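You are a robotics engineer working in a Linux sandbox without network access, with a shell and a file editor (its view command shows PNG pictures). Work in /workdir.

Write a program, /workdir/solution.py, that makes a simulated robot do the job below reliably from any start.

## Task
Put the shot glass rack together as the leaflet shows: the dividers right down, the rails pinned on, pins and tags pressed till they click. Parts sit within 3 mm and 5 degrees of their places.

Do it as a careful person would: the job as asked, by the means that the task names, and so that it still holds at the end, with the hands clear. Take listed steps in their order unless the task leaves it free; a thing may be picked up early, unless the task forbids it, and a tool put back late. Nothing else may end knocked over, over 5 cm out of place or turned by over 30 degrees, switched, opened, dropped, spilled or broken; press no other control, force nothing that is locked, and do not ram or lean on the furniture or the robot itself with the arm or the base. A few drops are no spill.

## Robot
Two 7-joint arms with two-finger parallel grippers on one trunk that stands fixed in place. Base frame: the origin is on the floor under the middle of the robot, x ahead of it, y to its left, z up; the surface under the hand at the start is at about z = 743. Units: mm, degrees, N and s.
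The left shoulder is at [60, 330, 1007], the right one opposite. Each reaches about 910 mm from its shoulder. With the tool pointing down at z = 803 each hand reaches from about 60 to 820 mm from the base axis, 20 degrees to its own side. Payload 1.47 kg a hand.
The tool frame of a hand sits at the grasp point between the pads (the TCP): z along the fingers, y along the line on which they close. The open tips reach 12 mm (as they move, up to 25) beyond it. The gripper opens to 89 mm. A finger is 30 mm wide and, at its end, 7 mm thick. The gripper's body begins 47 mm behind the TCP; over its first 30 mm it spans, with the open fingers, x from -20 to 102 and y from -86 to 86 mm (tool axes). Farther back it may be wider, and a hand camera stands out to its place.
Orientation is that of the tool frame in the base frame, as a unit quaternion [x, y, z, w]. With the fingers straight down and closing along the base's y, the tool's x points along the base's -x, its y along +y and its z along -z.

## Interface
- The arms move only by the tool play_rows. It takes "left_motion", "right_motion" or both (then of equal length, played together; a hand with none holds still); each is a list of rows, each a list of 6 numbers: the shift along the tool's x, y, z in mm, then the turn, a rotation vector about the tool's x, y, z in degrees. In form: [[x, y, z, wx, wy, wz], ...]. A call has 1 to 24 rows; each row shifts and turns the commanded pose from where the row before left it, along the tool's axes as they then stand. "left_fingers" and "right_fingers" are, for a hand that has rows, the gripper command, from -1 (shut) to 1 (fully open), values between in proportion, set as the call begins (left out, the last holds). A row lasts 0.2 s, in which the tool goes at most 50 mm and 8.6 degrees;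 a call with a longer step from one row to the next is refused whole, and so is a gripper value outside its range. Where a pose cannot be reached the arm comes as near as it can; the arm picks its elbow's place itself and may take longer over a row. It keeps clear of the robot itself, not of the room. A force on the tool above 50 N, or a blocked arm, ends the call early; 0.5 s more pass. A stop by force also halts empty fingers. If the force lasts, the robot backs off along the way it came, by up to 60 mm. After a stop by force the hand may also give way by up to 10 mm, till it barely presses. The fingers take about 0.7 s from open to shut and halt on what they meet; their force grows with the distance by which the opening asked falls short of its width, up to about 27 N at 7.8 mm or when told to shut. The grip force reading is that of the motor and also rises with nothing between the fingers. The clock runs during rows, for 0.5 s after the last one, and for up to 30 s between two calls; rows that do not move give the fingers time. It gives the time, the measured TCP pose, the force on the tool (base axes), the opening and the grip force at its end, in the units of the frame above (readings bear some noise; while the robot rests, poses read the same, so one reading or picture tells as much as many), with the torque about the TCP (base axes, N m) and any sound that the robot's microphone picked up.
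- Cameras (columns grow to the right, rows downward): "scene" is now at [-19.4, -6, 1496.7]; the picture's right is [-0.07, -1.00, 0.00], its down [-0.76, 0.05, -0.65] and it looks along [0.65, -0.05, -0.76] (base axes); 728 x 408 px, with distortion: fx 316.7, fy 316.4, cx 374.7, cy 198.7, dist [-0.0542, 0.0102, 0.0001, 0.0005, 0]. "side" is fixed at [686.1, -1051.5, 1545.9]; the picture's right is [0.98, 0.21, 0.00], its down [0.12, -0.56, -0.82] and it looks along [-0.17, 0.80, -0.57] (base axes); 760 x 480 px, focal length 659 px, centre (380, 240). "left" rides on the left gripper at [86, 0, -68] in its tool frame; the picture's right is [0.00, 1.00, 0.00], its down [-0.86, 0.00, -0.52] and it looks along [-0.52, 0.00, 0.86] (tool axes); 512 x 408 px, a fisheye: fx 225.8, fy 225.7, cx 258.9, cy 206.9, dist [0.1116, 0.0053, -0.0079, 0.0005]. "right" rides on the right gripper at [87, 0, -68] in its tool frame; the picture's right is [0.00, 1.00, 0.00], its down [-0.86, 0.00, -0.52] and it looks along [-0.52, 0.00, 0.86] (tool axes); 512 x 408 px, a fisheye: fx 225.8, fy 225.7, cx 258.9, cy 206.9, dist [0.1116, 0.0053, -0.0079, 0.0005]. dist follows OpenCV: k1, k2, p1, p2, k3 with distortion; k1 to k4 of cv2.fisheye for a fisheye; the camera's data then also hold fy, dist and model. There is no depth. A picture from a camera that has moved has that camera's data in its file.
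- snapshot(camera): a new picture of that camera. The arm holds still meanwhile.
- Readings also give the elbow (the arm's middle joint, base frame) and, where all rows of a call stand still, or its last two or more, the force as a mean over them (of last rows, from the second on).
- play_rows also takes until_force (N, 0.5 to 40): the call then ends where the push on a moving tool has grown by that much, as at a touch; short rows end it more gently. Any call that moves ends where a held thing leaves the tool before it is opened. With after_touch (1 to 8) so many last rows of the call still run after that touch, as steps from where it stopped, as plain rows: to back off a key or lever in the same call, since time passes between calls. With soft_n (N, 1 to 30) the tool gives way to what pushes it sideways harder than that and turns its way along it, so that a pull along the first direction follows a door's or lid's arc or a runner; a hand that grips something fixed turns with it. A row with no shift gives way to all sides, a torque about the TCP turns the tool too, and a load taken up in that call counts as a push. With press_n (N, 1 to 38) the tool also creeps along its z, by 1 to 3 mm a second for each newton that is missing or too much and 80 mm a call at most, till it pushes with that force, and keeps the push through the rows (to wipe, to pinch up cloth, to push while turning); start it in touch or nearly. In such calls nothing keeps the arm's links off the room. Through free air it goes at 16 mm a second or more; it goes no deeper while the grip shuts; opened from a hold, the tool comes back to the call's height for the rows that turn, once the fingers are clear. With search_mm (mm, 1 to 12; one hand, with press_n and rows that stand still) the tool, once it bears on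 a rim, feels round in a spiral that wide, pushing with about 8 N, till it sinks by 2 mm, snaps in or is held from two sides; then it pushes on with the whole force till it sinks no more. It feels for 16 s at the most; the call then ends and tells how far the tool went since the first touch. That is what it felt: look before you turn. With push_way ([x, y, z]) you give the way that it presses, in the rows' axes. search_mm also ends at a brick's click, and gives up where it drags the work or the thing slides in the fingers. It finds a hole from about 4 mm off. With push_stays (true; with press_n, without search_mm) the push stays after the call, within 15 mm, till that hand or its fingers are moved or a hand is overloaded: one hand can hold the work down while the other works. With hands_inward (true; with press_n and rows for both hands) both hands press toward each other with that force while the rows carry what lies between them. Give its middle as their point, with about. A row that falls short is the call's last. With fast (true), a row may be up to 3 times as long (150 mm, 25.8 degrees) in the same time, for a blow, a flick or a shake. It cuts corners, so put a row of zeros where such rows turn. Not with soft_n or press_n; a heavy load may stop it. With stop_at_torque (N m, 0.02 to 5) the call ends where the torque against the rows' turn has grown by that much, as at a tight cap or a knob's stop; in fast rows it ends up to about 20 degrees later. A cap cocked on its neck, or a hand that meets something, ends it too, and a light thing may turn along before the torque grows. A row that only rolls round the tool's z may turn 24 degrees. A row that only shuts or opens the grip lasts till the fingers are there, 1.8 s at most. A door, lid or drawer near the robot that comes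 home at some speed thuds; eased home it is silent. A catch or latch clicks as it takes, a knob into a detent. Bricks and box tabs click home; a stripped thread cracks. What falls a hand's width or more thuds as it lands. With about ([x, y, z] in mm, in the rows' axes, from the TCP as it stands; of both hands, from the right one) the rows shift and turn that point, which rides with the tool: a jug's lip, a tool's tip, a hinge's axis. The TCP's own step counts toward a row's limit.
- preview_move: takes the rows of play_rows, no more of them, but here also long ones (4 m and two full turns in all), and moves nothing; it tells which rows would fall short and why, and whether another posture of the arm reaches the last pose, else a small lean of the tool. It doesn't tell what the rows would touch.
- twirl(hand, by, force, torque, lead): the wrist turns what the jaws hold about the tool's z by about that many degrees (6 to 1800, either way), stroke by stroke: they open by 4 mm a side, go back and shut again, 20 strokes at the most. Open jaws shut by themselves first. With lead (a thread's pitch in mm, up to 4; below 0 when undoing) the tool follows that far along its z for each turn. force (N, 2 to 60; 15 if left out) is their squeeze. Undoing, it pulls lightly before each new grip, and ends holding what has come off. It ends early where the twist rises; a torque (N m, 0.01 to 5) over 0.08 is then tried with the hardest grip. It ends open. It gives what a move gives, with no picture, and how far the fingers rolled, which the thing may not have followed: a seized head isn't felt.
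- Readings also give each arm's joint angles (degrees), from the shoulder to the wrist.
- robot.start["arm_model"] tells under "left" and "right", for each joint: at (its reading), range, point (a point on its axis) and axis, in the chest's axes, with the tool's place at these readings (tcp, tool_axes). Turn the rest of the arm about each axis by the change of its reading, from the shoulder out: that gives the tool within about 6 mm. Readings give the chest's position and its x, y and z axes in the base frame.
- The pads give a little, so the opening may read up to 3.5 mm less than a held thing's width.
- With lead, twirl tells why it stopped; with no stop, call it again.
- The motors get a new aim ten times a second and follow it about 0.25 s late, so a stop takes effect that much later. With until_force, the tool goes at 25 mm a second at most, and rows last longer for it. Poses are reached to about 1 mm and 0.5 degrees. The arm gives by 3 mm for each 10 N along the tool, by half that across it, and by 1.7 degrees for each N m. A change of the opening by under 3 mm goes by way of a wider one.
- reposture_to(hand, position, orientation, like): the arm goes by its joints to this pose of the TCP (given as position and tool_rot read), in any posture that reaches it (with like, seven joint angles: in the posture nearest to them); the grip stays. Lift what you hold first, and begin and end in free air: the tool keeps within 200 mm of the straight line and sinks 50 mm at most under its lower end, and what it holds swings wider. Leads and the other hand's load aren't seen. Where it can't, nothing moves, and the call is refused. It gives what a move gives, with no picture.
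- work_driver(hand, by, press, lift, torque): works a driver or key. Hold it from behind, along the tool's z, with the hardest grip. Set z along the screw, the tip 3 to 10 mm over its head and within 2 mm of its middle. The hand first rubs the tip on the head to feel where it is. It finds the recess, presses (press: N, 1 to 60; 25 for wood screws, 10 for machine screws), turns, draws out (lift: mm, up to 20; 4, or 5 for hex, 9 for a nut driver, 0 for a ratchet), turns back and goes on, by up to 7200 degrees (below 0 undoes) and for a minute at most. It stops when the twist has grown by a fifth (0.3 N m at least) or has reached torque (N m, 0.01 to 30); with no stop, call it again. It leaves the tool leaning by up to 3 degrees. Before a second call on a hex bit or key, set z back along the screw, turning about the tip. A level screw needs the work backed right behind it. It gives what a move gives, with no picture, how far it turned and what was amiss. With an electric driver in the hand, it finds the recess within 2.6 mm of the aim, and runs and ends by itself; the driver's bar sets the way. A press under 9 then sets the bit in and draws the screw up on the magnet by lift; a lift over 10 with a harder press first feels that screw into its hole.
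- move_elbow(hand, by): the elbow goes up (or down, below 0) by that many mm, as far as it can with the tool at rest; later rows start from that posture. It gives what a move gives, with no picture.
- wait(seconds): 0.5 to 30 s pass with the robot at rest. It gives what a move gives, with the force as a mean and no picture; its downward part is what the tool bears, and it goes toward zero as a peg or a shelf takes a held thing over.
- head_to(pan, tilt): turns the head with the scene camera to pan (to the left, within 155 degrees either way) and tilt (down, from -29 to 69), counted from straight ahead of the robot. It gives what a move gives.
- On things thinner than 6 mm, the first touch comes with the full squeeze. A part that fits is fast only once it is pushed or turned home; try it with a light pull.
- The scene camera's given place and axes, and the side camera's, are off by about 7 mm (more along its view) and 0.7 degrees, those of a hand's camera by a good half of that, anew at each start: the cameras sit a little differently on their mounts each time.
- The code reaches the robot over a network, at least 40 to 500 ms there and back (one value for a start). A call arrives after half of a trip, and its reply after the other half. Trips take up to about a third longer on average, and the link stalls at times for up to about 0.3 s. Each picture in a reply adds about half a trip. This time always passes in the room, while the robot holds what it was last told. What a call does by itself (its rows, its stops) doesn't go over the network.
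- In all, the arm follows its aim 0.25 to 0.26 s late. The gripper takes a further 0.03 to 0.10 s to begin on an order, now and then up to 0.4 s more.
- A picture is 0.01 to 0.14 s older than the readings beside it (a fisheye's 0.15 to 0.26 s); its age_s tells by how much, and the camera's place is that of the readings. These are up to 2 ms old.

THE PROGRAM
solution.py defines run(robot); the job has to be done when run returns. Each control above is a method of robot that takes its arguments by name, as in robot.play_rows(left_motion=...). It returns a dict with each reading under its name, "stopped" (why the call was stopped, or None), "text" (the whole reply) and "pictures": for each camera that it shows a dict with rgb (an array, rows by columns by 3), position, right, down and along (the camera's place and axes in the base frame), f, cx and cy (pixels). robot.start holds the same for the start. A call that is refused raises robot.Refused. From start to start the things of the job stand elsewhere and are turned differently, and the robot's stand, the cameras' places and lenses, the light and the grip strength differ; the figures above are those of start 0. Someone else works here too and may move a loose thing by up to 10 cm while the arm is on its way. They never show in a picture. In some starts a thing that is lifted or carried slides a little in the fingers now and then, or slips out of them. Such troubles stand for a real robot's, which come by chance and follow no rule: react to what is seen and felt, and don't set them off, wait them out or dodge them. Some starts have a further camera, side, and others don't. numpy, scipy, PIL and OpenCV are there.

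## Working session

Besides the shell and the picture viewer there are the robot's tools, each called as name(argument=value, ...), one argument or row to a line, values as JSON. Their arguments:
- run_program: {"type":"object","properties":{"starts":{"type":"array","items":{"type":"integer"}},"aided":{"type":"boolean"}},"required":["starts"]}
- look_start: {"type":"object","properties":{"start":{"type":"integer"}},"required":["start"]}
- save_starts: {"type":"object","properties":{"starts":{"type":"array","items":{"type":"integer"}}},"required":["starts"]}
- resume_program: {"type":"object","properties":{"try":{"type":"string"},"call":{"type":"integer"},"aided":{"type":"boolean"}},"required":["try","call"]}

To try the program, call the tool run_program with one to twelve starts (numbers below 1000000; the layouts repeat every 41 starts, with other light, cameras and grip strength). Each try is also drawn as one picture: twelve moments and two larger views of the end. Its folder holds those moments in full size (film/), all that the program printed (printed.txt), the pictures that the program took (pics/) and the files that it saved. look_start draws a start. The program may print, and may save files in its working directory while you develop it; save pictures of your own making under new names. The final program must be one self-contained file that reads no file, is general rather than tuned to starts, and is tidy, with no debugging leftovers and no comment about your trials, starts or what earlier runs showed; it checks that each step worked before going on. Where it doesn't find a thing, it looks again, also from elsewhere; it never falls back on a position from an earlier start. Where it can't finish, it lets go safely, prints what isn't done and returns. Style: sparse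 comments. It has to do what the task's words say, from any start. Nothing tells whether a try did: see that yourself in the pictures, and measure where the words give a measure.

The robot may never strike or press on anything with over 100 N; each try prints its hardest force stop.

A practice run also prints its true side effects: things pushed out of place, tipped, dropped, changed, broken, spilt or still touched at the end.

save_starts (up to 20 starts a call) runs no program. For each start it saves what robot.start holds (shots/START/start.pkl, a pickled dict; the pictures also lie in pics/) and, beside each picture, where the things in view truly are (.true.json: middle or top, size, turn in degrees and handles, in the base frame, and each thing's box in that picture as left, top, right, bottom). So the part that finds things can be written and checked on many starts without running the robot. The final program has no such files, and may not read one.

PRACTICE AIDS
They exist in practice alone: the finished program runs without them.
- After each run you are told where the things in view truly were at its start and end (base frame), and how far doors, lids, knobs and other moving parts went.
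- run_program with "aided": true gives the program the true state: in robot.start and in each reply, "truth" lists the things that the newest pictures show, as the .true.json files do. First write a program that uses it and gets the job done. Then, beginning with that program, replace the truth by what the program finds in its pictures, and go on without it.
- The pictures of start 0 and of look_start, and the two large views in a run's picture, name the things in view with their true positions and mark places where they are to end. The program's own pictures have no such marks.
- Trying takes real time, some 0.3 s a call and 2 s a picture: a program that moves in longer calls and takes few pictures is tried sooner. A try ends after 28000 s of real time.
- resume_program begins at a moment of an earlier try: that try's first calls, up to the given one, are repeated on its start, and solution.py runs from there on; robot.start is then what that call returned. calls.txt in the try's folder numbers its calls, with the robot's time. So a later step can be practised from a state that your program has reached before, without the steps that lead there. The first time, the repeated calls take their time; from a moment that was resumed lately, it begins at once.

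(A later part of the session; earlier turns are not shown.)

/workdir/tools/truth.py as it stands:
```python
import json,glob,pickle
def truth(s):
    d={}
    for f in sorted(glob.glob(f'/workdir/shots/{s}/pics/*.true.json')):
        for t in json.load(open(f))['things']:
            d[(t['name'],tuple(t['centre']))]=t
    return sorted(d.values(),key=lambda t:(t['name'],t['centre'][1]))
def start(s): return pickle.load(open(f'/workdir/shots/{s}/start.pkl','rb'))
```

```bash
cd /workdir; python3 -c "
import sys; sys.path.insert(0,'tools')
from truth import *
for s in range(12,44):
    st=start(s)
    print('==',s,len(st['pictures']))
    out={}
    for t in truth(s):
        if 'wash' in t['name']: continue
        out.setdefault(t['name'],[]).append('%d,%d,%d y%d t%d'%(*t['centre'],t['yaw'],t['tilt']))
    for k,v in out.items(): print('  ',k[:9],' | '.join(v))
"
python3 -c "
import cv2
im=cv2.imread('/workdir/shots/0/pics/000_scene.png')[50:260,220:520]
cv2.imwrite('/workdir/view/a.png',cv2.resize(im,None,fx=4,fy=4,interpolation=cv2.INTER_CUBIC))
im=cv2.imread('/workdir/shots/0/pics/000_side.png')[100:440,320:700]
cv2.imwrite('/workdir/view/b.png',cv2.resize(im,None,fx=3,fy=3,interpolation=cv2.INTER_CUBIC))
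"
```

```text
== 12 4
   barrel se 429,800,753 y-90 t0
   drip dish 419,715,751 y-90 t0
   long divi 619,295,770 y0 t0 | 619,331,770 y0 t0
   push pin 589,-244,749 y102 t90 | 680,-224,752 y-144 t90 | 627,-185,763 y165 t8 | 535,-184,763 y49 t5
   rack tag 908,-169,752 y156 t0 | 724,-155,759 y-90 t0
   short div 619,367,770 y0 t0 | 603,403,770 y0 t0 | 619,439,770 y0 t0
   shot glas 599,155,773 y177 t0
   top rail 606,-66,749 y0 t0 | 630,-5,749 y4 t0
== 13 4
   long divi 669,145,770 y0 t0 | 669,181,770 y0 t0
   push pin 646,-395,749 y-63 t90 | 753,-357,750 y-74 t77 | 637,-353,752 y110 t90 | 579,-341,752 y90 t90
   rack tag 878,-382,752 y175 t0 | 827,-298,755 y56 t11
   short div 669,217,770 y0 t0 | 668,253,770 y0 t0 | 661,289,770 y0 t0
   shot glas 696,-29,773 y97 t0
   top rail 684,-245,749 y-1 t0 | 681,-195,749 y3 t0
== 14 4
   long divi 619,295,770 y0 t0 | 610,332,770 y0 t0
   push pin 685,-274,752 y-46 t90 | 552,-237,749 y-71 t90 | 649,-215,752 y43 t90 | 509,-165,763 y-90 t0
   rack tag 778,-201,755 y-108 t10 | 858,-134,752 y23 t0
   short div 619,367,770 y0 t0 | 619,403,770 y0 t0 | 619,439,770 y0 t0
   shot glas 653,138,773 y-85 t0
   top rail 623,-86,749 y-3 t0 | 621,-27,749 y2 t0
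== 15 4
   barrel se 479,650,753 y-90 t0
   drip dish 469,565,751 y-90 t0
   long divi 669,145,770 y0 t0 | 669,181,770 y0 t0
   push pin 652,-372,752 y-94 t90 | 594,-366,750 y-52 t77 | 758,-356,752 y-90 t90 | 561,-345,752 y82 t90
   rack tag 807,-343,755 y28 t0 | 863,-312,752 y-98 t0
   short div 669,217,770 y0 t0 | 669,253,770 y0 t0 | 669,289,770 y0 t0
   shot glas 663,-11,773 y-176 t0
   top rail 672,-284,749 y-4 t0 | 682,-213,749 y1 t0
== 16 4
   long divi 619,195,770 y0 t0 | 619,231,770 y0 t0
   push pin 624,-318,752 y-156 t90 | 562,-317,752 y-29 t90 | 673,-289,752 y88 t90 | 477,-276,752 y168 t90
   rack tag 739,-368,755 y-68 t0 | 801,-258,752 y108 t0
   short div 619,267,770 y0 t0 | 619,303,770 y0 t0 | 619,339,770 y0 t0
   shot glas 594,20,773 y26 t0
   top rail 619,-207,749 y0 t0 | 620,-169,749 y1 t0
== 17 4
   long divi 669,95,770 y0 t0 | 669,131,770 y0 t0
   push pin 556,-454,749 y-29 t90 | 747,-412,752 y-139 t90 | 668,-410,752 y-146 t90 | 612,-404,752 y105 t90
   rack tag 843,-395,752 y0 t0 | 805,-359,755 y-68 t0
   short div 669,167,770 y0 t0 | 669,203,770 y0 t0 | 669,239,770 y0 t0
   shot glas 652,-53,773 y-9 t0
   top rail 676,-306,749 y-3 t0 | 662,-232,749 y-3 t0
== 18 4
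   drip dish 469,715,751 y-90 t0
   long divi 669,295,770 y0 t0 | 669,331,770 y0 t0
   push pin 658,-250,749 y68 t90 | 511,-199,749 y160 t69 | 659,-165,763 y-90 t0 | 572,-139,752 y110 t90
   rack tag 849,-313,752 y-160 t0 | 837,-201,752 y10 t0
   short div 669,367,770 y0 t0 | 669,403,770 y0 t0 | 669,439,770 y0 t0
   shot glas 691,130,773 y100 t0
   top rail 665,-82,749 y-1 t0 | 654,-39,749 y-2 t0
== 19 4
   long divi 649,223,770 y0 t0 | 669,281,770 y0 t0
   push pin 532,-295,749 y14 t90 | 568,-292,749 y-132 t90 | 673,-286,747 y69 t77 | 687,-245,752 y68 t90
   rack tag 755,-311,755 y170 t10 | 804,-227,755 y-55 t0
   short div 669,317,770 y0 t0 | 669,353,770 y0 t0 | 669,389,770 y0 t0
   shot glas 644,72,773 y-88 t0
   top rail 669,-157,749 y0 t0 | 658,-105,749 y4 t0
== 20 4
   long divi 628,245,770 y0 t0 | 619,281,770 y0 t0
   push pin 705,-318,752 y95 t90 | 627,-278,749 y16 t90 | 580,-234,763 y5 t5 | 437,-73,747 y-134 t77
   rack tag 679,-238,755 y119 t0 | 772,-177,755 y95 t0
   short div 619,317,770 y0 t0 | 619,353,770 y0 t0 | 619,389,770 y0 t0
   shot glas 629,63,773 y-98 t0
   top rail 619,-157,749 y0 t0 | 632,-112,749 y0 t0
== 21 4
   barrel se 479,750,753 y-90 t0
   drip dish 469,665,751 y-90 t0
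   long divi 669,245,770 y0 t0 | 669,281,770 y0 t0
   push pin 614,-320,752 y-66 t90 | 693,-298,749 y-111 t90 | 579,-259,752 y81 t90 | 729,-196,763 y-80 t2
   rack tag 801,-223,755 y-47 t0 | 870,-212,752 y-149 t0
   short div 669,317,770 y0 t0 | 669,353,770 y0 t0 | 669,389,770 y0 t0
   shot glas 646,74,773 y-84 t0
   top rail 669,-157,749 y0 t0 | 673,-108,749 y7 t0
== 22 4
   long divi 619,195,770 y0 t0 | 619,231,770 y0 t0
   push pin 530,-346,747 y118 t77 | 604,-300,752 y14 t90 | 685,-289,752 y-90 t90 | 559,-265,763 y-90 t0
   rack tag 797,-329,752 y-32 t0 | 792,-207,745 y29 t90
   short div 619,267,770 y0 t0 | 619,303,770 y0 t0 | 619,339,770 y0 t0
   shot glas 617,65,773 y-7 t0
   top rail 617,-214,749 y-1 t0 | 611,-119,749 y164 t0
== 23 4
   long divi 619,295,770 y0 t0 | 619,331,770 y0 t0
   push pin 536,-249,749 y166 t90 | 612,-247,747 y-169 t77 | 664,-205,752 y95 t90 | 434,-142,747 y-96 t77
   rack tag 768,-251,752 y-67 t0 | 733,-215,755 y137 t0
   short div 619,367,770 y0 t0 | 619,403,770 y0 t0 | 619,439,770 y0 t0
   shot glas 589,139,773 y19 t0
   top rail 606,-89,749 y0 t0 | 624,-37,749 y-8 t0
== 24 4
   long divi 618,179,770 y0 t0 | 619,231,770 y0 t0
   push pin 621,-325,752 y130 t90 | 455,-324,749 y-37 t90 | 491,-232,750 y-174 t77 | 629,-213,750 y177 t77
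   rack tag 679,-323,755 y123 t0 | 724,-255,759 y-90 t0
   short div 619,267,770 y0 t0 | 619,303,770 y0 t0 | 619,339,770 y0 t0
   shot glas 573,61,773 y177 t0
   top rail 607,-185,749 y4 t0 | 530,-105,749 y14 t0
== 25 4
   barrel se 529,700,753 y-90 t0
   drip dish 519,615,751 y-90 t0
   long divi 708,169,770 y0 t0 | 711,231,770 y0 t0
   push pin 656,-376,752 y-41 t90 | 713,-343,749 y-105 t90 | 768,-326,752 y117 t90 | 579,-312,752 y155 t90
   rack tag 860,-349,752 y-138 t0 | 802,-298,759 y-86 t14
   short div 719,267,770 y0 t0 | 719,303,770 y0 t0 | 719,339,770 y0 t0
   shot glas 694,8,773 y165 t0
   top rail 731,-205,749 y5 t0 | 728,-150,749 y1 t0
== 26 4
   long divi 619,195,770 y0 t0 | 619,231,770 y0 t0
   push pin 575,-345,747 y45 t77 | 532,-319,752 y58 t90 | 650,-303,752 y-156 t90 | 607,-300,752 y139 t90
   rack tag 744,-374,755 y104 t0 | 745,-241,755 y-64 t0
   short div 619,267,770 y0 t0 | 619,303,770 y0 t0 | 619,339,770 y0 t0
   shot glas 613,32,773 y-102 t0
   top rail 619,-207,749 y0 t0 | 631,-149,749 y4 t0
== 27 4
   long divi 625,169,770 y-2 t0 | 619,231,770 y0 t0
   push pin 655,-334,749 y7 t90 | 513,-324,749 y-3 t90 | 582,-309,752 y-161 t90 | 448,-299,749 y-124 t90
   rack tag 713,-330,755 y-33 t9 | 793,-255,752 y139 t0
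   short div 619,267,770 y0 t0 | 619,303,770 y0 t0 | 619,339,770 y0 t0
   shot glas 579,11,773 y83 t0
   top rail 630,-232,749 y0 t0 | 610,-163,749 y1 t0
== 28 4
   long divi 618,142,770 y-7 t0 | 619,231,770 y0 t0
   push pin 610,-371,752 y-13 t90 | 711,-345,749 y133 t90 | 534,-302,752 y100 t90 | 559,-265,763 y-90 t0
   rack tag 756,-284,755 y-112 t0 | 789,-225,752 y13 t0
   short div 619,267,770 y0 t0 | 619,303,770 y0 t0 | 619,339,770 y0 t0
   shot glas 574,14,773 y179 t0
   top rail 613,-214,749 y8 t0 | 607,-151,749 y-2 t0
== 29 4
   long divi 619,195,770 y0 t0 | 607,231,770 y0 t0
   push pin 628,-320,752 y122 t90 | 547,-301,752 y-177 t90 | 446,-293,747 y132 t77 | 609,-265,763 y-90 t0
   rack tag 740,-320,755 y-172 t0 | 724,-255,759 y-90 t0
   short div 619,267,770 y0 t0 | 619,303,770 y0 t0 | 619,339,770 y0 t0
   shot glas 617,2,773 y14 t0
   top rail 623,-218,749 y1 t0 | 613,-156,749 y5 t0
== 30 4
   barrel se 479,700,753 y-90 t0
   drip dish 469,615,751 y-90 t0
   long divi 652,165,770 y0 t0 | 669,231,770 y0 t0
   push pin 712,-362,749 y130 t90 | 617,-359,747 y76 t77 | 661,-285,763 y-62 t7 | 508,-258,749 y-104 t90
   rack tag 757,-406,755 y74 t0 | 774,-255,759 y-90 t0
   short div 652,268,770 y0 t0 | 669,303,770 y0 t0 | 669,339,770 y0 t0
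   shot glas 658,12,773 y-87 t0
   top rail 669,-207,749 y0 t0 | 661,-166,749 y-1 t0
== 31 4
   long divi 629,276,770 y2 t0 | 619,331,770 y0 t0
   push pin 558,-245,749 y155 t90 | 673,-220,749 y-7 t90 | 513,-192,752 y58 t90 | 588,-186,762 y53 t10
   rack tag 797,-262,752 y41 t0 | 714,-178,755 y-22 t0
   short div 619,367,770 y0 t0 | 619,403,770 y0 t0 | 619,439,770 y0 t0
   shot glas 594,122,773 y-94 t0
   top rail 635,-124,749 y1 t0 | 612,-58,749 y-4 t0
== 32 4
   barrel se 479,700,753 y-90 t0
   drip dish 469,615,751 y-90 t0
   long divi 677,178,770 y2 t0 | 669,231,770 y0 t0
   push pin 616,-367,752 y28 t90 | 541,-337,749 y62 t90 | 630,-314,752 y74 t90 | 728,-296,752 y106 t90
   rack tag 808,-329,755 y15 t9 | 836,-229,752 y10 t0
   short div 669,267,770 y0 t0 | 669,303,770 y0 t0 | 669,339,770 y0 t0
   shot glas 635,16,773 y-88 t0
   top rail 658,-203,749 y10 t0 | 660,-144,749 y1 t0
== 33 4
   barrel se 479,600,753 y-90 t0
   drip dish 469,515,751 y-90 t0
   long divi 669,95,770 y0 t0 | 669,131,770 y0 t0
   push pin 603,-476,752 y-64 t90 | 703,-408,752 y-86 t90 | 647,-391,752 y84 t90 | 415,-329,749 y82 t90
   rack tag 742,-445,752 y22 t0 | 774,-355,759 y-90 t0
   short div 669,167,770 y0 t0 | 669,203,770 y0 t0 | 669,239,770 y0 t0
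   shot glas 677,-77,773 y90 t0
   top rail 669,-307,749 y0 t0 | 661,-258,749 y2 t0
== 34 4
   long divi 601,171,770 y-2 t0 | 619,231,770 y0 t0
   push pin 579,-319,752 y131 t90 | 503,-316,752 y101 t90 | 666,-291,752 y-70 t90 | 559,-265,763 y-90 t0
   rack tag 725,-367,755 y117 t0 | 792,-267,752 y125 t0
   short div 619,267,770 y0 t0 | 619,303,770 y0 t0 | 619,339,770 y0 t0
   shot glas 618,19,773 y-87 t0
   top rail 604,-220,749 y0 t0 | 627,-165,749 y3 t0
== 35 4
   long divi 619,195,770 y0 t0 | 619,231,770 y0 t0
   push pin 496,-353,747 y73 t77 | 645,-352,747 y-111 t77 | 751,-278,752 y135 t90 | 642,-208,761 y-57 t180
   rack tag 797,-347,752 y71 t0 | 826,-221,752 y72 t0
   short div 619,267,770 y0 t0 | 619,303,770 y0 t0 | 619,339,770 y0 t0
   shot glas 616,49,773 y90 t0
   top rail 627,-185,749 y0 t0 | 605,-110,749 y-4 t0
== 36 4
   barrel se 479,750,753 y-90 t0
   drip dish 469,665,751 y-90 t0
   long divi 667,217,770 y-7 t0 | 669,281,770 y0 t0
   push pin 531,-311,749 y173 t90 | 617,-303,749 y-150 t90 | 659,-215,763 y-90 t0 | 698,-196,763 y114 t3
   rack tag 776,-327,755 y-118 t0 | 753,-196,755 y98 t0
   short div 669,317,770 y0 t0 | 669,353,770 y0 t0 | 669,389,770 y0 t0
   shot glas 651,51,773 y1 t0
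   top rail 669,-157,749 y0 t0 | 668,-101,749 y4 t0
== 37 4
   long divi 635,220,770 y0 t0 | 619,281,770 y0 t0
   push pin 543,-313,749 y174 t90 | 522,-297,748 y171 t80 | 639,-297,747 y-93 t77 | 428,-269,749 y58 t90
   rack tag 693,-338,755 y-137 t0 | 731,-294,752 y-3 t0
   short div 619,317,770 y0 t0 | 619,353,770 y0 t0 | 619,389,770 y0 t0
   shot glas 578,53,773 y-10 t0
   top rail 626,-179,749 y1 t0 | 605,-108,749 y0 t0
== 38 4
   long divi 619,145,770 y0 t0 | 627,181,770 y0 t0
   push pin 503,-401,749 y113 t90 | 549,-390,747 y-39 t77 | 648,-387,749 y9 t90 | 585,-357,752 y16 t90
   rack tag 721,-411,755 y-22 t10 | 773,-305,755 y-97 t0
   short div 619,217,770 y0 t0 | 619,253,770 y0 t0 | 619,289,770 y0 t0
   shot glas 588,-3,773 y-92 t0
   top rail 617,-277,749 y2 t0 | 611,-200,749 y-6 t0
== 39 4
   long divi 604,162,770 y7 t0 | 619,231,770 y0 t0
   push pin 567,-368,752 y-72 t90 | 637,-364,749 y171 t90 | 549,-317,752 y29 t90 | 332,-224,749 y-131 t90
   rack tag 631,-307,755 y76 t0 | 696,-256,758 y95 t10
   short div 619,267,770 y0 t0 | 619,303,770 y0 t0 | 619,339,770 y0 t0
   shot glas 621,3,773 y9 t0
   top rail 608,-196,749 y0 t0 | 607,-149,749 y4 t0
== 40 4
   long divi 619,195,770 y0 t0 | 619,231,770 y0 t0
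   push pin 558,-342,749 y74 t90 | 486,-329,752 y154 t90 | 611,-302,752 y-17 t90 | 659,-265,763 y-90 t0
   rack tag 772,-252,755 y-76 t0 | 696,-246,755 y-6 t0
   short div 619,267,770 y0 t0 | 619,303,770 y0 t0 | 619,339,770 y0 t0
   shot glas 588,34,773 y-87 t0
   top rail 607,-205,749 y-1 t0 | 624,-163,749 y2 t0
== 41 4
   long divi 619,195,770 y0 t0 | 619,231,770 y0 t0
   push pin 637,-344,747 y-131 t77 | 521,-342,747 y-89 t77 | 686,-273,752 y178 t90 | 441,-264,749 y168 t90
   rack tag 703,-332,752 y92 t0 | 769,-268,755 y130 t0
   short div 619,267,770 y0 t0 | 619,303,770 y0 t0 | 619,339,770 y0 t0
   shot glas 608,26,773 y-13 t0
   top rail 623,-176,749 y7 t0 | 621,-120,749 y-1 t0
== 42 4
   long divi 619,295,770 y0 t0 | 619,331,770 y0 t0
   push pin 593,-235,749 y82 t90 | 648,-195,752 y-105 t90 | 507,-192,752 y-80 t90 | 609,-165,763 y-90 t0
   rack tag 671,-235,752 y-77 t0 | 793,-120,752 y109 t0
   short div 619,367,770 y0 t0 | 619,403,770 y0 t0 | 619,439,770 y0 t0
   shot glas 610,116,773 y-99 t0
   top rail 628,-121,749 y-4 t0 | 626,-60,749 y-2 t0
== 43 4
   long divi 619,295,770 y0 t0 | 619,331,770 y0 t0
   push pin 660,-277,752 y-50 t90 | 584,-275,752 y-8 t90 | 652,-221,749 y-21 t90 | 485,-197,752 y112 t90
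   rack tag 706,-218,755 y155 t0 | 717,-171,755 y76 t0
   short div 619,367,770 y0 t0 | 619,403,770 y0 t0 | 619,439,770 y0 t0
   shot glas 614,121,773 y-93 t0
   top rail 617,-103,749 y-2 t0 | 614,-45,749 y-3 t0
```

View /workdir/view/a.png

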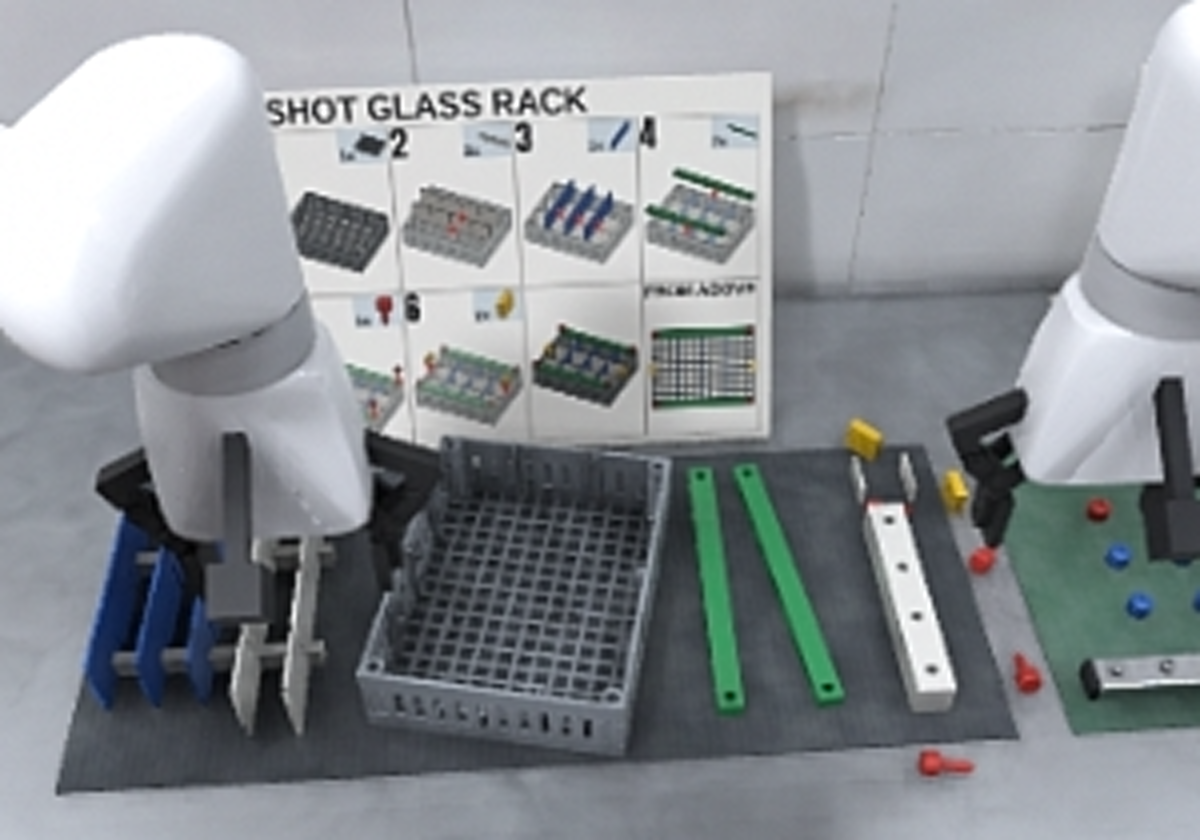

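View /workdir/view/b.png

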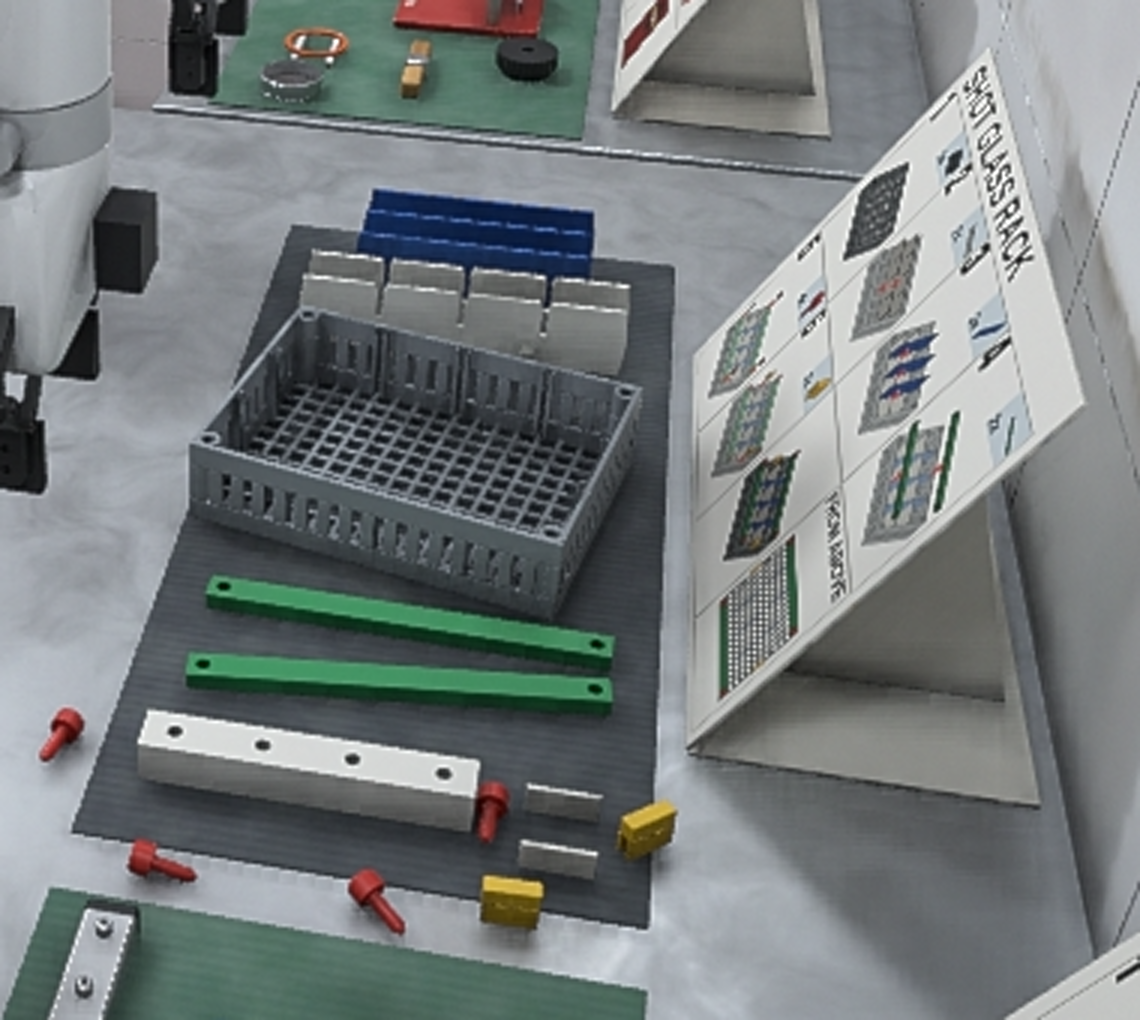

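```bash
cd /workdir; cat > tools/mosaic.py <<'E'
import cv2,sys,numpy as np,json
sys.path.insert(0,'/workdir/tools')
from truth import *
def crop(s,cam,W=600,H=450):
    im=cv2.imread(f'/workdir/shots/{s}/pics/000_{cam}.png')
    T=[t for t in json.load(open(f'/workdir/shots/{s}/pics/000_{cam}.true.json'))['things'] if t['name'].split()[-1] in('rack','divider','rail','pin','tag')]
    b=np.array([t['box'] for t in T]); x0,y0=b[:,:2].min(0)-15; x1,y1=b[:,2:].max(0)+15
    k=min(W/(x1-x0),H/(y1-y0))
    M=np.array([[k,0,W/2-k*(x0+x1)/2],[0,k,H/2-k*(y0+y1)/2]])
    o=cv2.warpAffine(im,M,(W,H),flags=cv2.INTER_CUBIC)
    cv2.putText(o,str(s),(5,25),0,0.9,(0,0,255),2)
    return o
cam=sys.argv[1]; ss=[int(a) for a in sys.argv[3:]]
ims=[crop(s,cam) for s in ss]
while len(ims)%3: ims.append(ims[0]*0)
cv2.imwrite(sys.argv[2],np.vstack([np.hstack(ims[i:i+3]) for i in range(0,len(ims),3)]))
E
python3 tools/mosaic.py side view/a.png 1 3 5 7 8 11 9 12 22; python3 tools/mosaic.py side view/b.png 24 25 28 35 37 39 10 18 13
```

```text
Traceback (most recent call last):
  File "/workdir/tools/mosaic.py", line 14, in <module>
    ims=[crop(s,cam) for s in ss]
         ~~~~^^^^^^^
  File "/workdir/tools/mosaic.py", line 7, in crop
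    b=np.array([t['box'] for t in T]); x0,y0=b[:,:2].min(0)-15; x1,y1=b[:,2:].max(0)+15
                ~^^^^^^^
KeyError: 'box'
Traceback (most recent call last):
  File "/workdir/tools/mosaic.py", line 14, in <module>
    ims=[crop(s,cam) for s in ss]
         ~~~~^^^^^^^
  File "/workdir/tools/mosaic.py", line 7, in crop
    b=np.array([t['box'] for t in T]); x0,y0=b[:,:2].min(0)-15; x1,y1=b[:,2:].max(0)+15
                ~^^^^^^^
KeyError: 'box'
```

View /workdir/view/a.png

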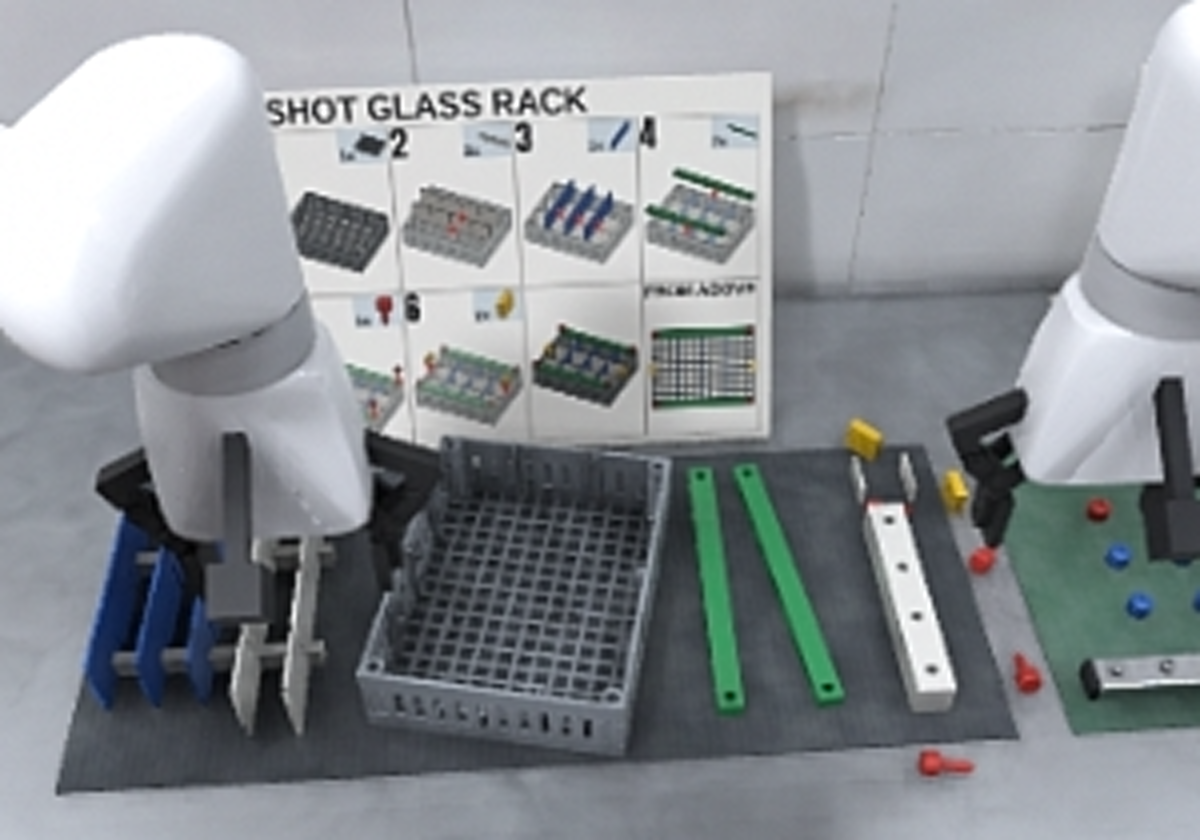

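View /workdir/view/b.png

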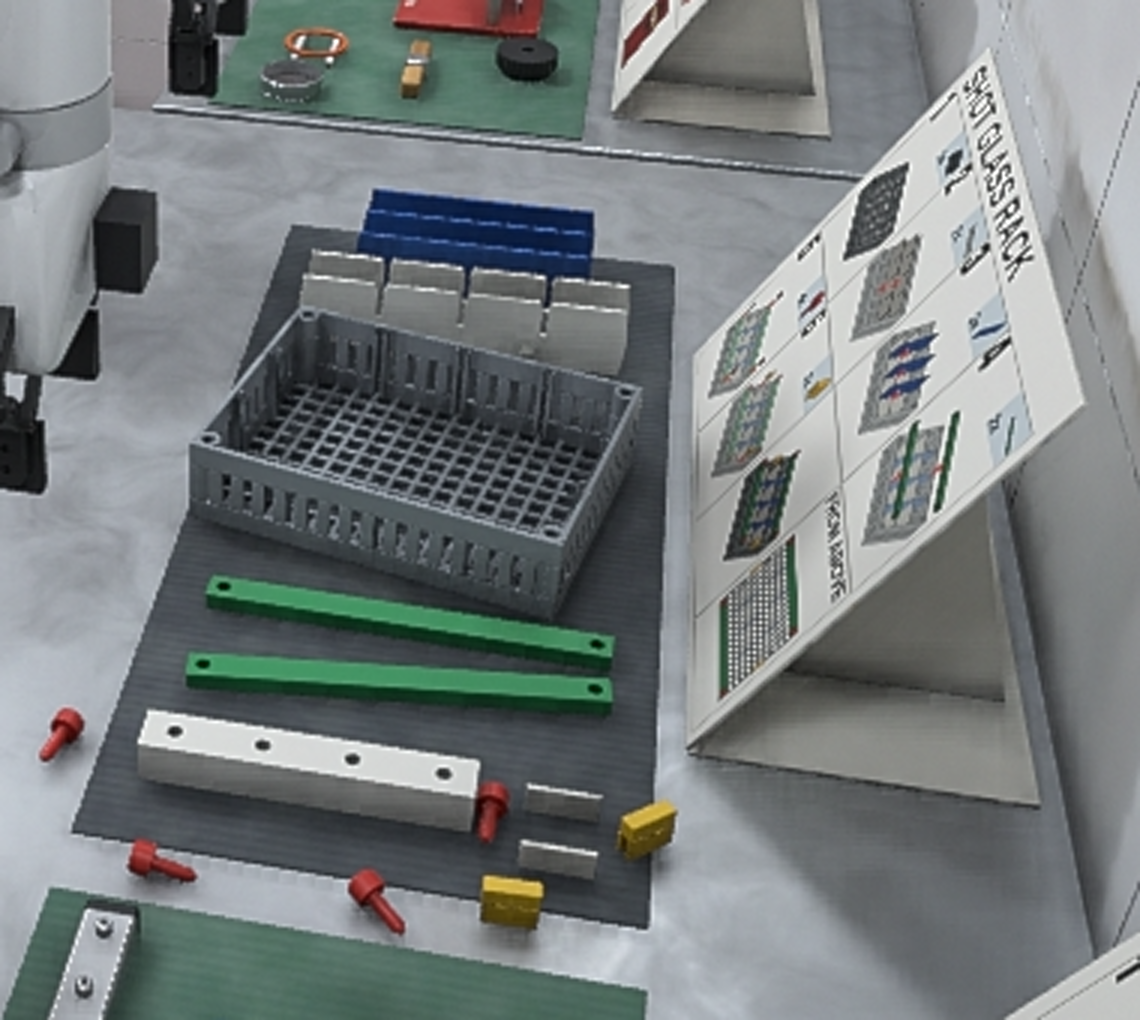

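```bash
cd /workdir; sed -i "s/for t in T\])/for t in T if 'box' in t])/" tools/mosaic.py; python3 tools/mosaic.py side view/a.png 1 3 5 7 8 11 9 12 22; python3 tools/mosaic.py side view/b.png 24 25 28 35 37 39 10 18 13
```

```text
(no output)
```

View /workdir/view/a.png

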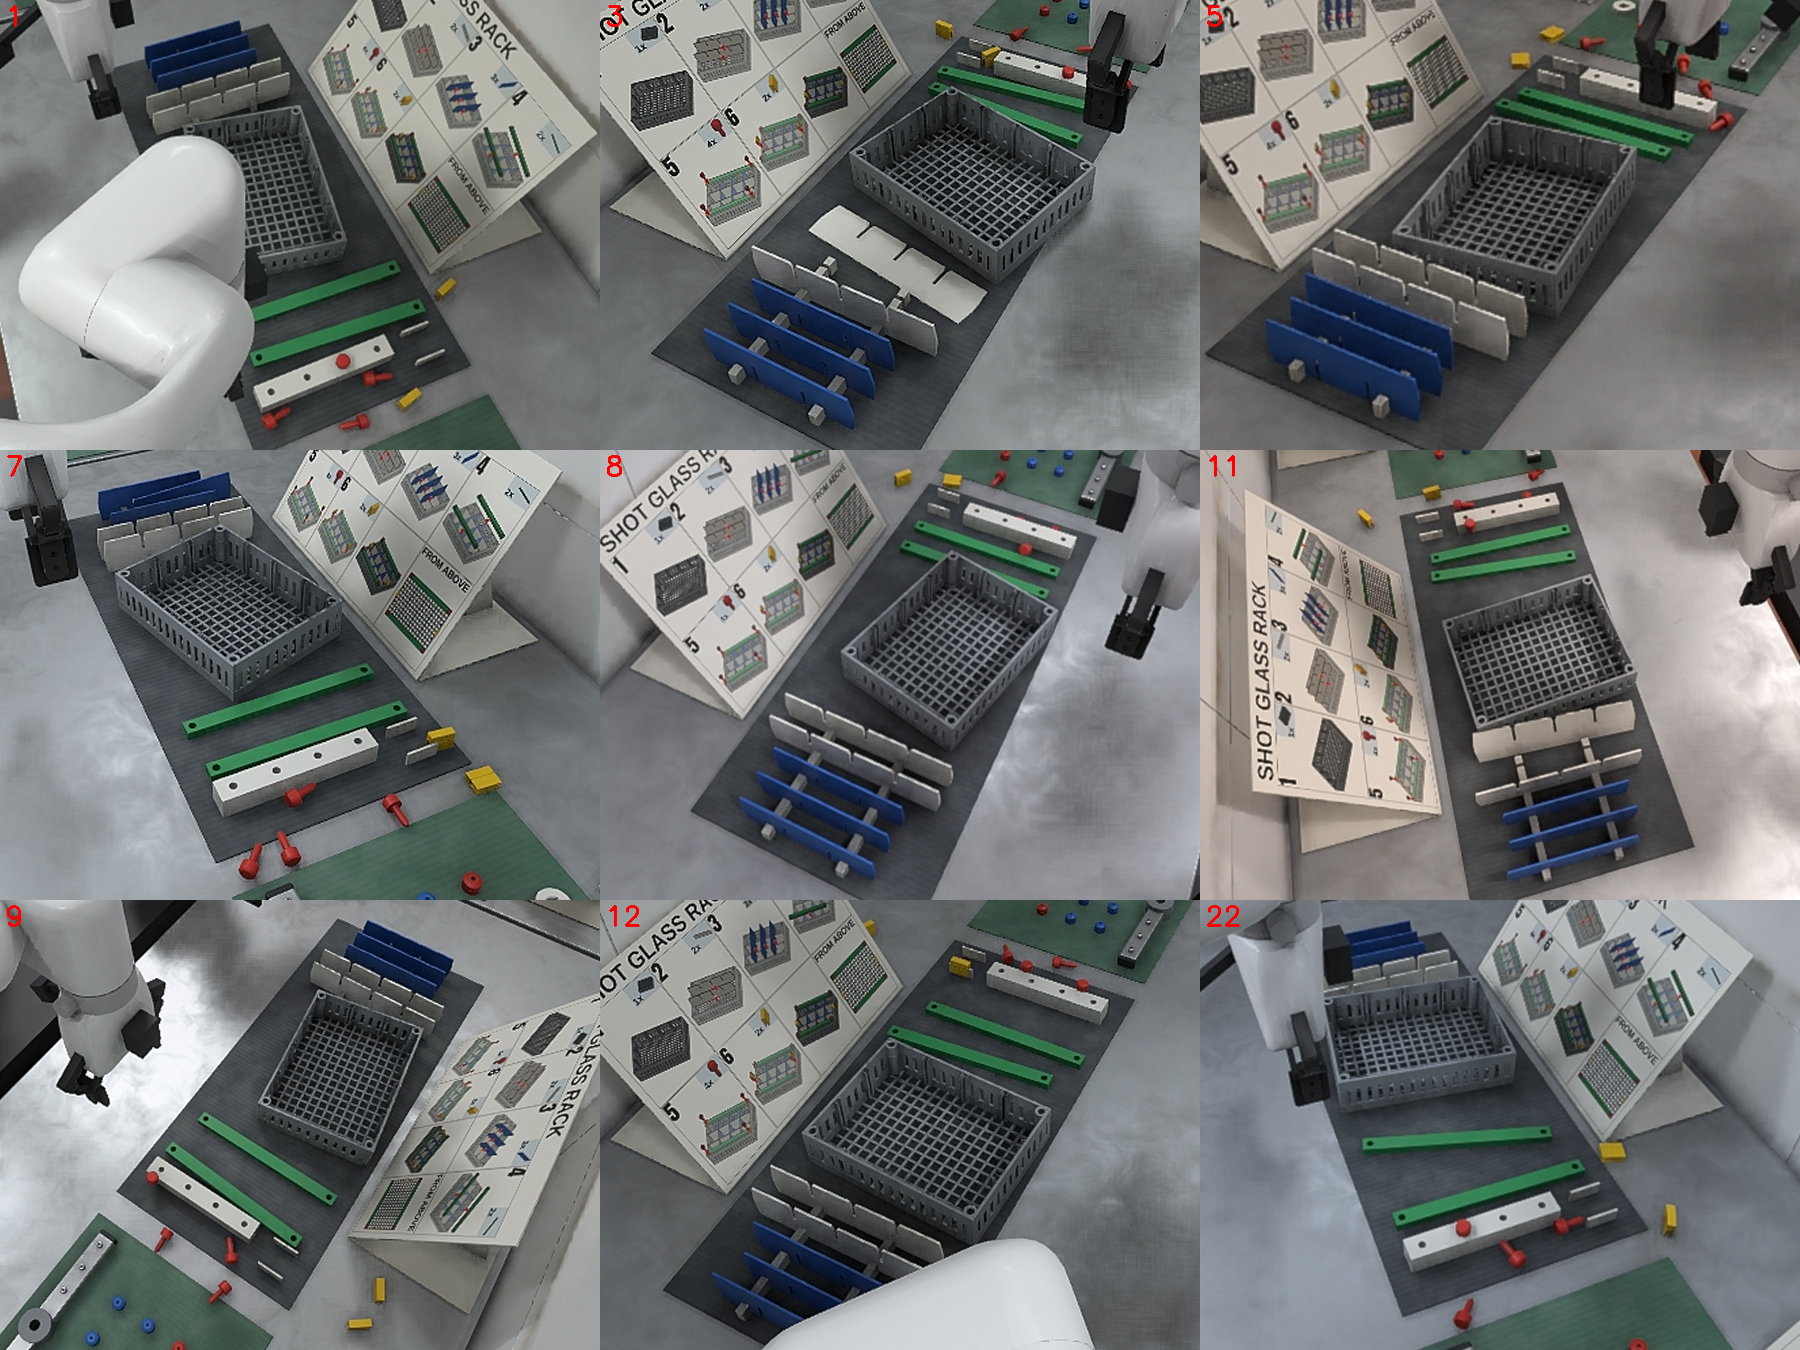

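View /workdir/view/b.png

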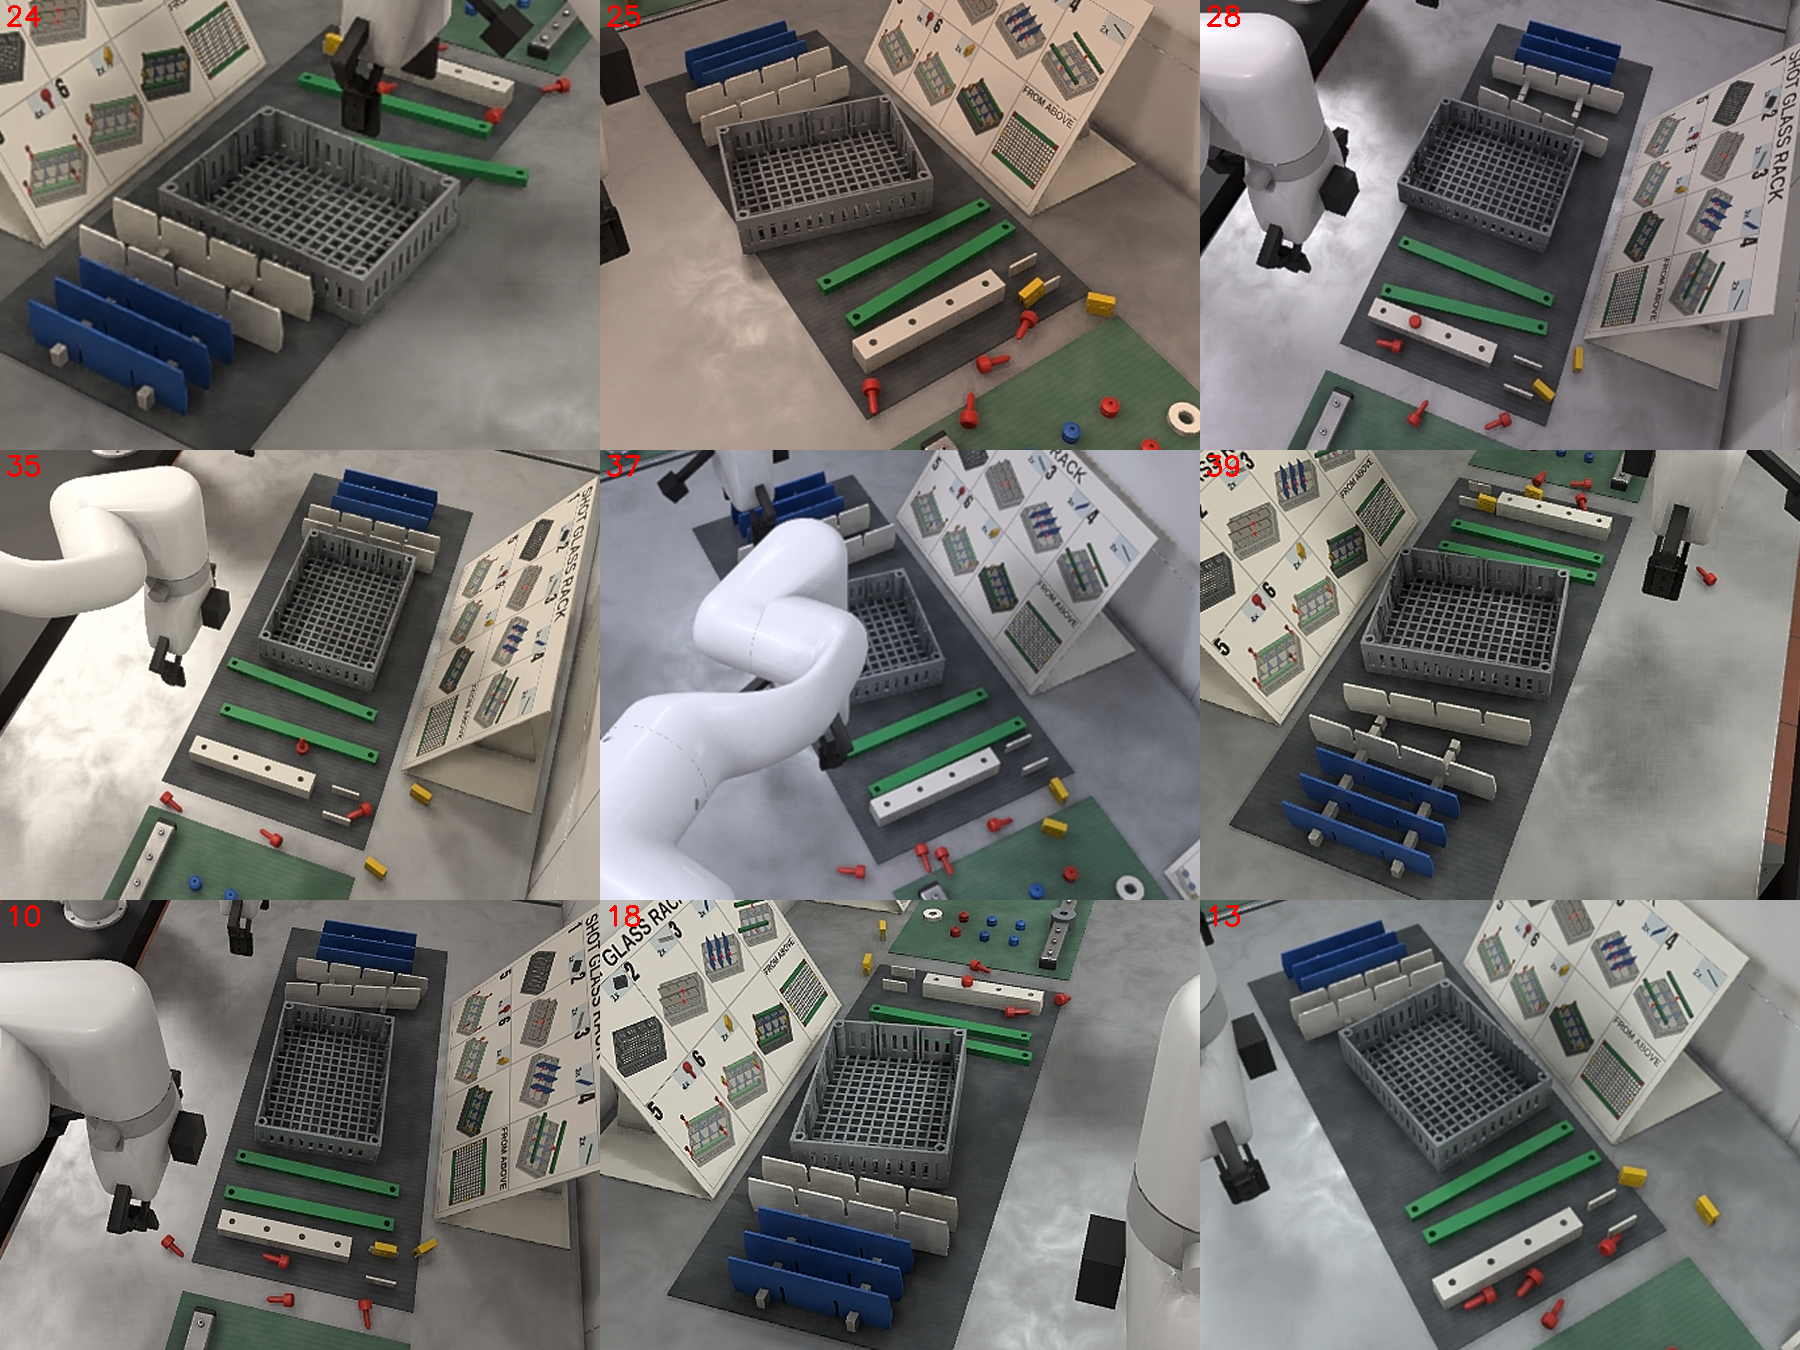

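```bash
cd /workdir; cat > tools/base.py <<'E'
import numpy as np, cv2, time, os, pickle
from scipy.spatial.transform import Rotation as Rot
def down(yaw=0,pitch=0,roll=0):
    return (Rot.from_euler('z',yaw,degrees=True)*Rot.from_euler('y',-pitch,degrees=True)*Rot.from_euler('x',roll,degrees=True)).as_matrix()@np.diag([-1.,1,-1])
class B:
    def __init__(s,robot):
        s.r=robot; s.last=robot.start; s.log=[]
    def pose(s,h):
        return np.array(s.last[h+'_position'],float),Rot.from_quat(s.last[h+'_tool_rot']).as_matrix()
    def rows(s,h,p,R,step=45,ang=8):
        p0,R0=s.pose(h); p=np.array(p,float)
        rv=Rot.from_matrix(R0.T@R).as_rotvec()
        n=int(max(1,np.ceil(np.linalg.norm(p-p0)/step),np.ceil(np.degrees(np.linalg.norm(rv))/ang)))
        out=[]
        for i in range(n):
            Ri=R0@Rot.from_rotvec(rv*i/n).as_matrix()
            out.append([*map(float,Ri.T@(p-p0)/n),*map(float,np.degrees(rv)/n)])
        return out
    def go(s,h,p,R,step=45,fingers=None,**k):
        rows=s.rows(h,p,R,step)
        while rows:
            a={h+'_motion':rows[:24],**k}; rows=rows[24:]
            if fingers is not None: a[h+'_fingers']=fingers
            s.last=s.r.play_rows(**a)
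        q,Q=s.pose(h)
        print('go',h,np.round(p,1),'err',np.round(q-p,2),np.round(np.degrees(Rot.from_matrix(Q@R.T).as_rotvec()),2),s.last['stopped'],s.last['clock'],list(s.last.get('pictures',{})),s.last[h+'_ft_force'],s.last[h+'_finger_gap'])
        return s.last
    def snap(s,cam,tag=''):
        r=s.r.snapshot(camera=cam)
        s.log.append(dict(tag=tag,cam=cam,pic=r['pictures'][cam],state={k:v for k,v in s.last.items() if k!='pictures'}))
        return r
    def save(s):
        pickle.dump(s.log,open('log.pkl','wb'))
E
cat tools/base.py > solution.py; cat >> solution.py <<'E'
def run(robot):
    b=B(robot)
    print(os.getcwd(),os.listdir('.'),[a for a in dir(robot) if not a.startswith('_')])
    b.go('right',[450,-330,1000],down())
    print(b.last['text']); print(b.last.keys())
    b.go('left',[680,120,960],down(0,25))
    r=b.snap('left','leaflet'); print(r.keys(), r['text'])
    b.go('left',[730,100,900],down(0,25)); b.snap('left','leaflet')
    b.go('left',[730,-50,900],down(0,25)); b.snap('left','leaflet')
    b.go('left',[800,100,1020],down(0,25)); b.snap('left','leaflet')
    b.go('left',[780,-50,1020],down(0,25)); b.snap('left','leaflet')
    for p,yaw,pit in [([608,26,900],-13,0),([660,26,880],-13,-25),([608,26,850],-13,0),([700,10,835],-13,0),([540,40,835],-13,0),([608,26,880],-103,0),([600,-40,835],-103,0),([620,100,835],77,0),([620,195,850],0,0),([620,260,880],0,0),([620,200,835],90,0)]:
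        b.go('left',p,down(yaw,pit)); b.snap('left','rack')
    b.go('left',[450,300,1000],down())
    for p,yaw,pit in [([620,-230,900],0,0),([540,-150,800],0,0),([720,-150,800],0,0),([441,-264,790],0,0),([520,-343,785],0,0),([702,-332,800],0,0),([702,-332,800],90,0),([769,-269,800],40,0),([720,-280,810],-50,0)]:
        b.go('right',p,down(yaw,pit)); b.snap('right','parts')
    b.go('right',[450,-330,1000],down())
    b.snap('scene')
    b.save()
E
```

```text
(no output)
```

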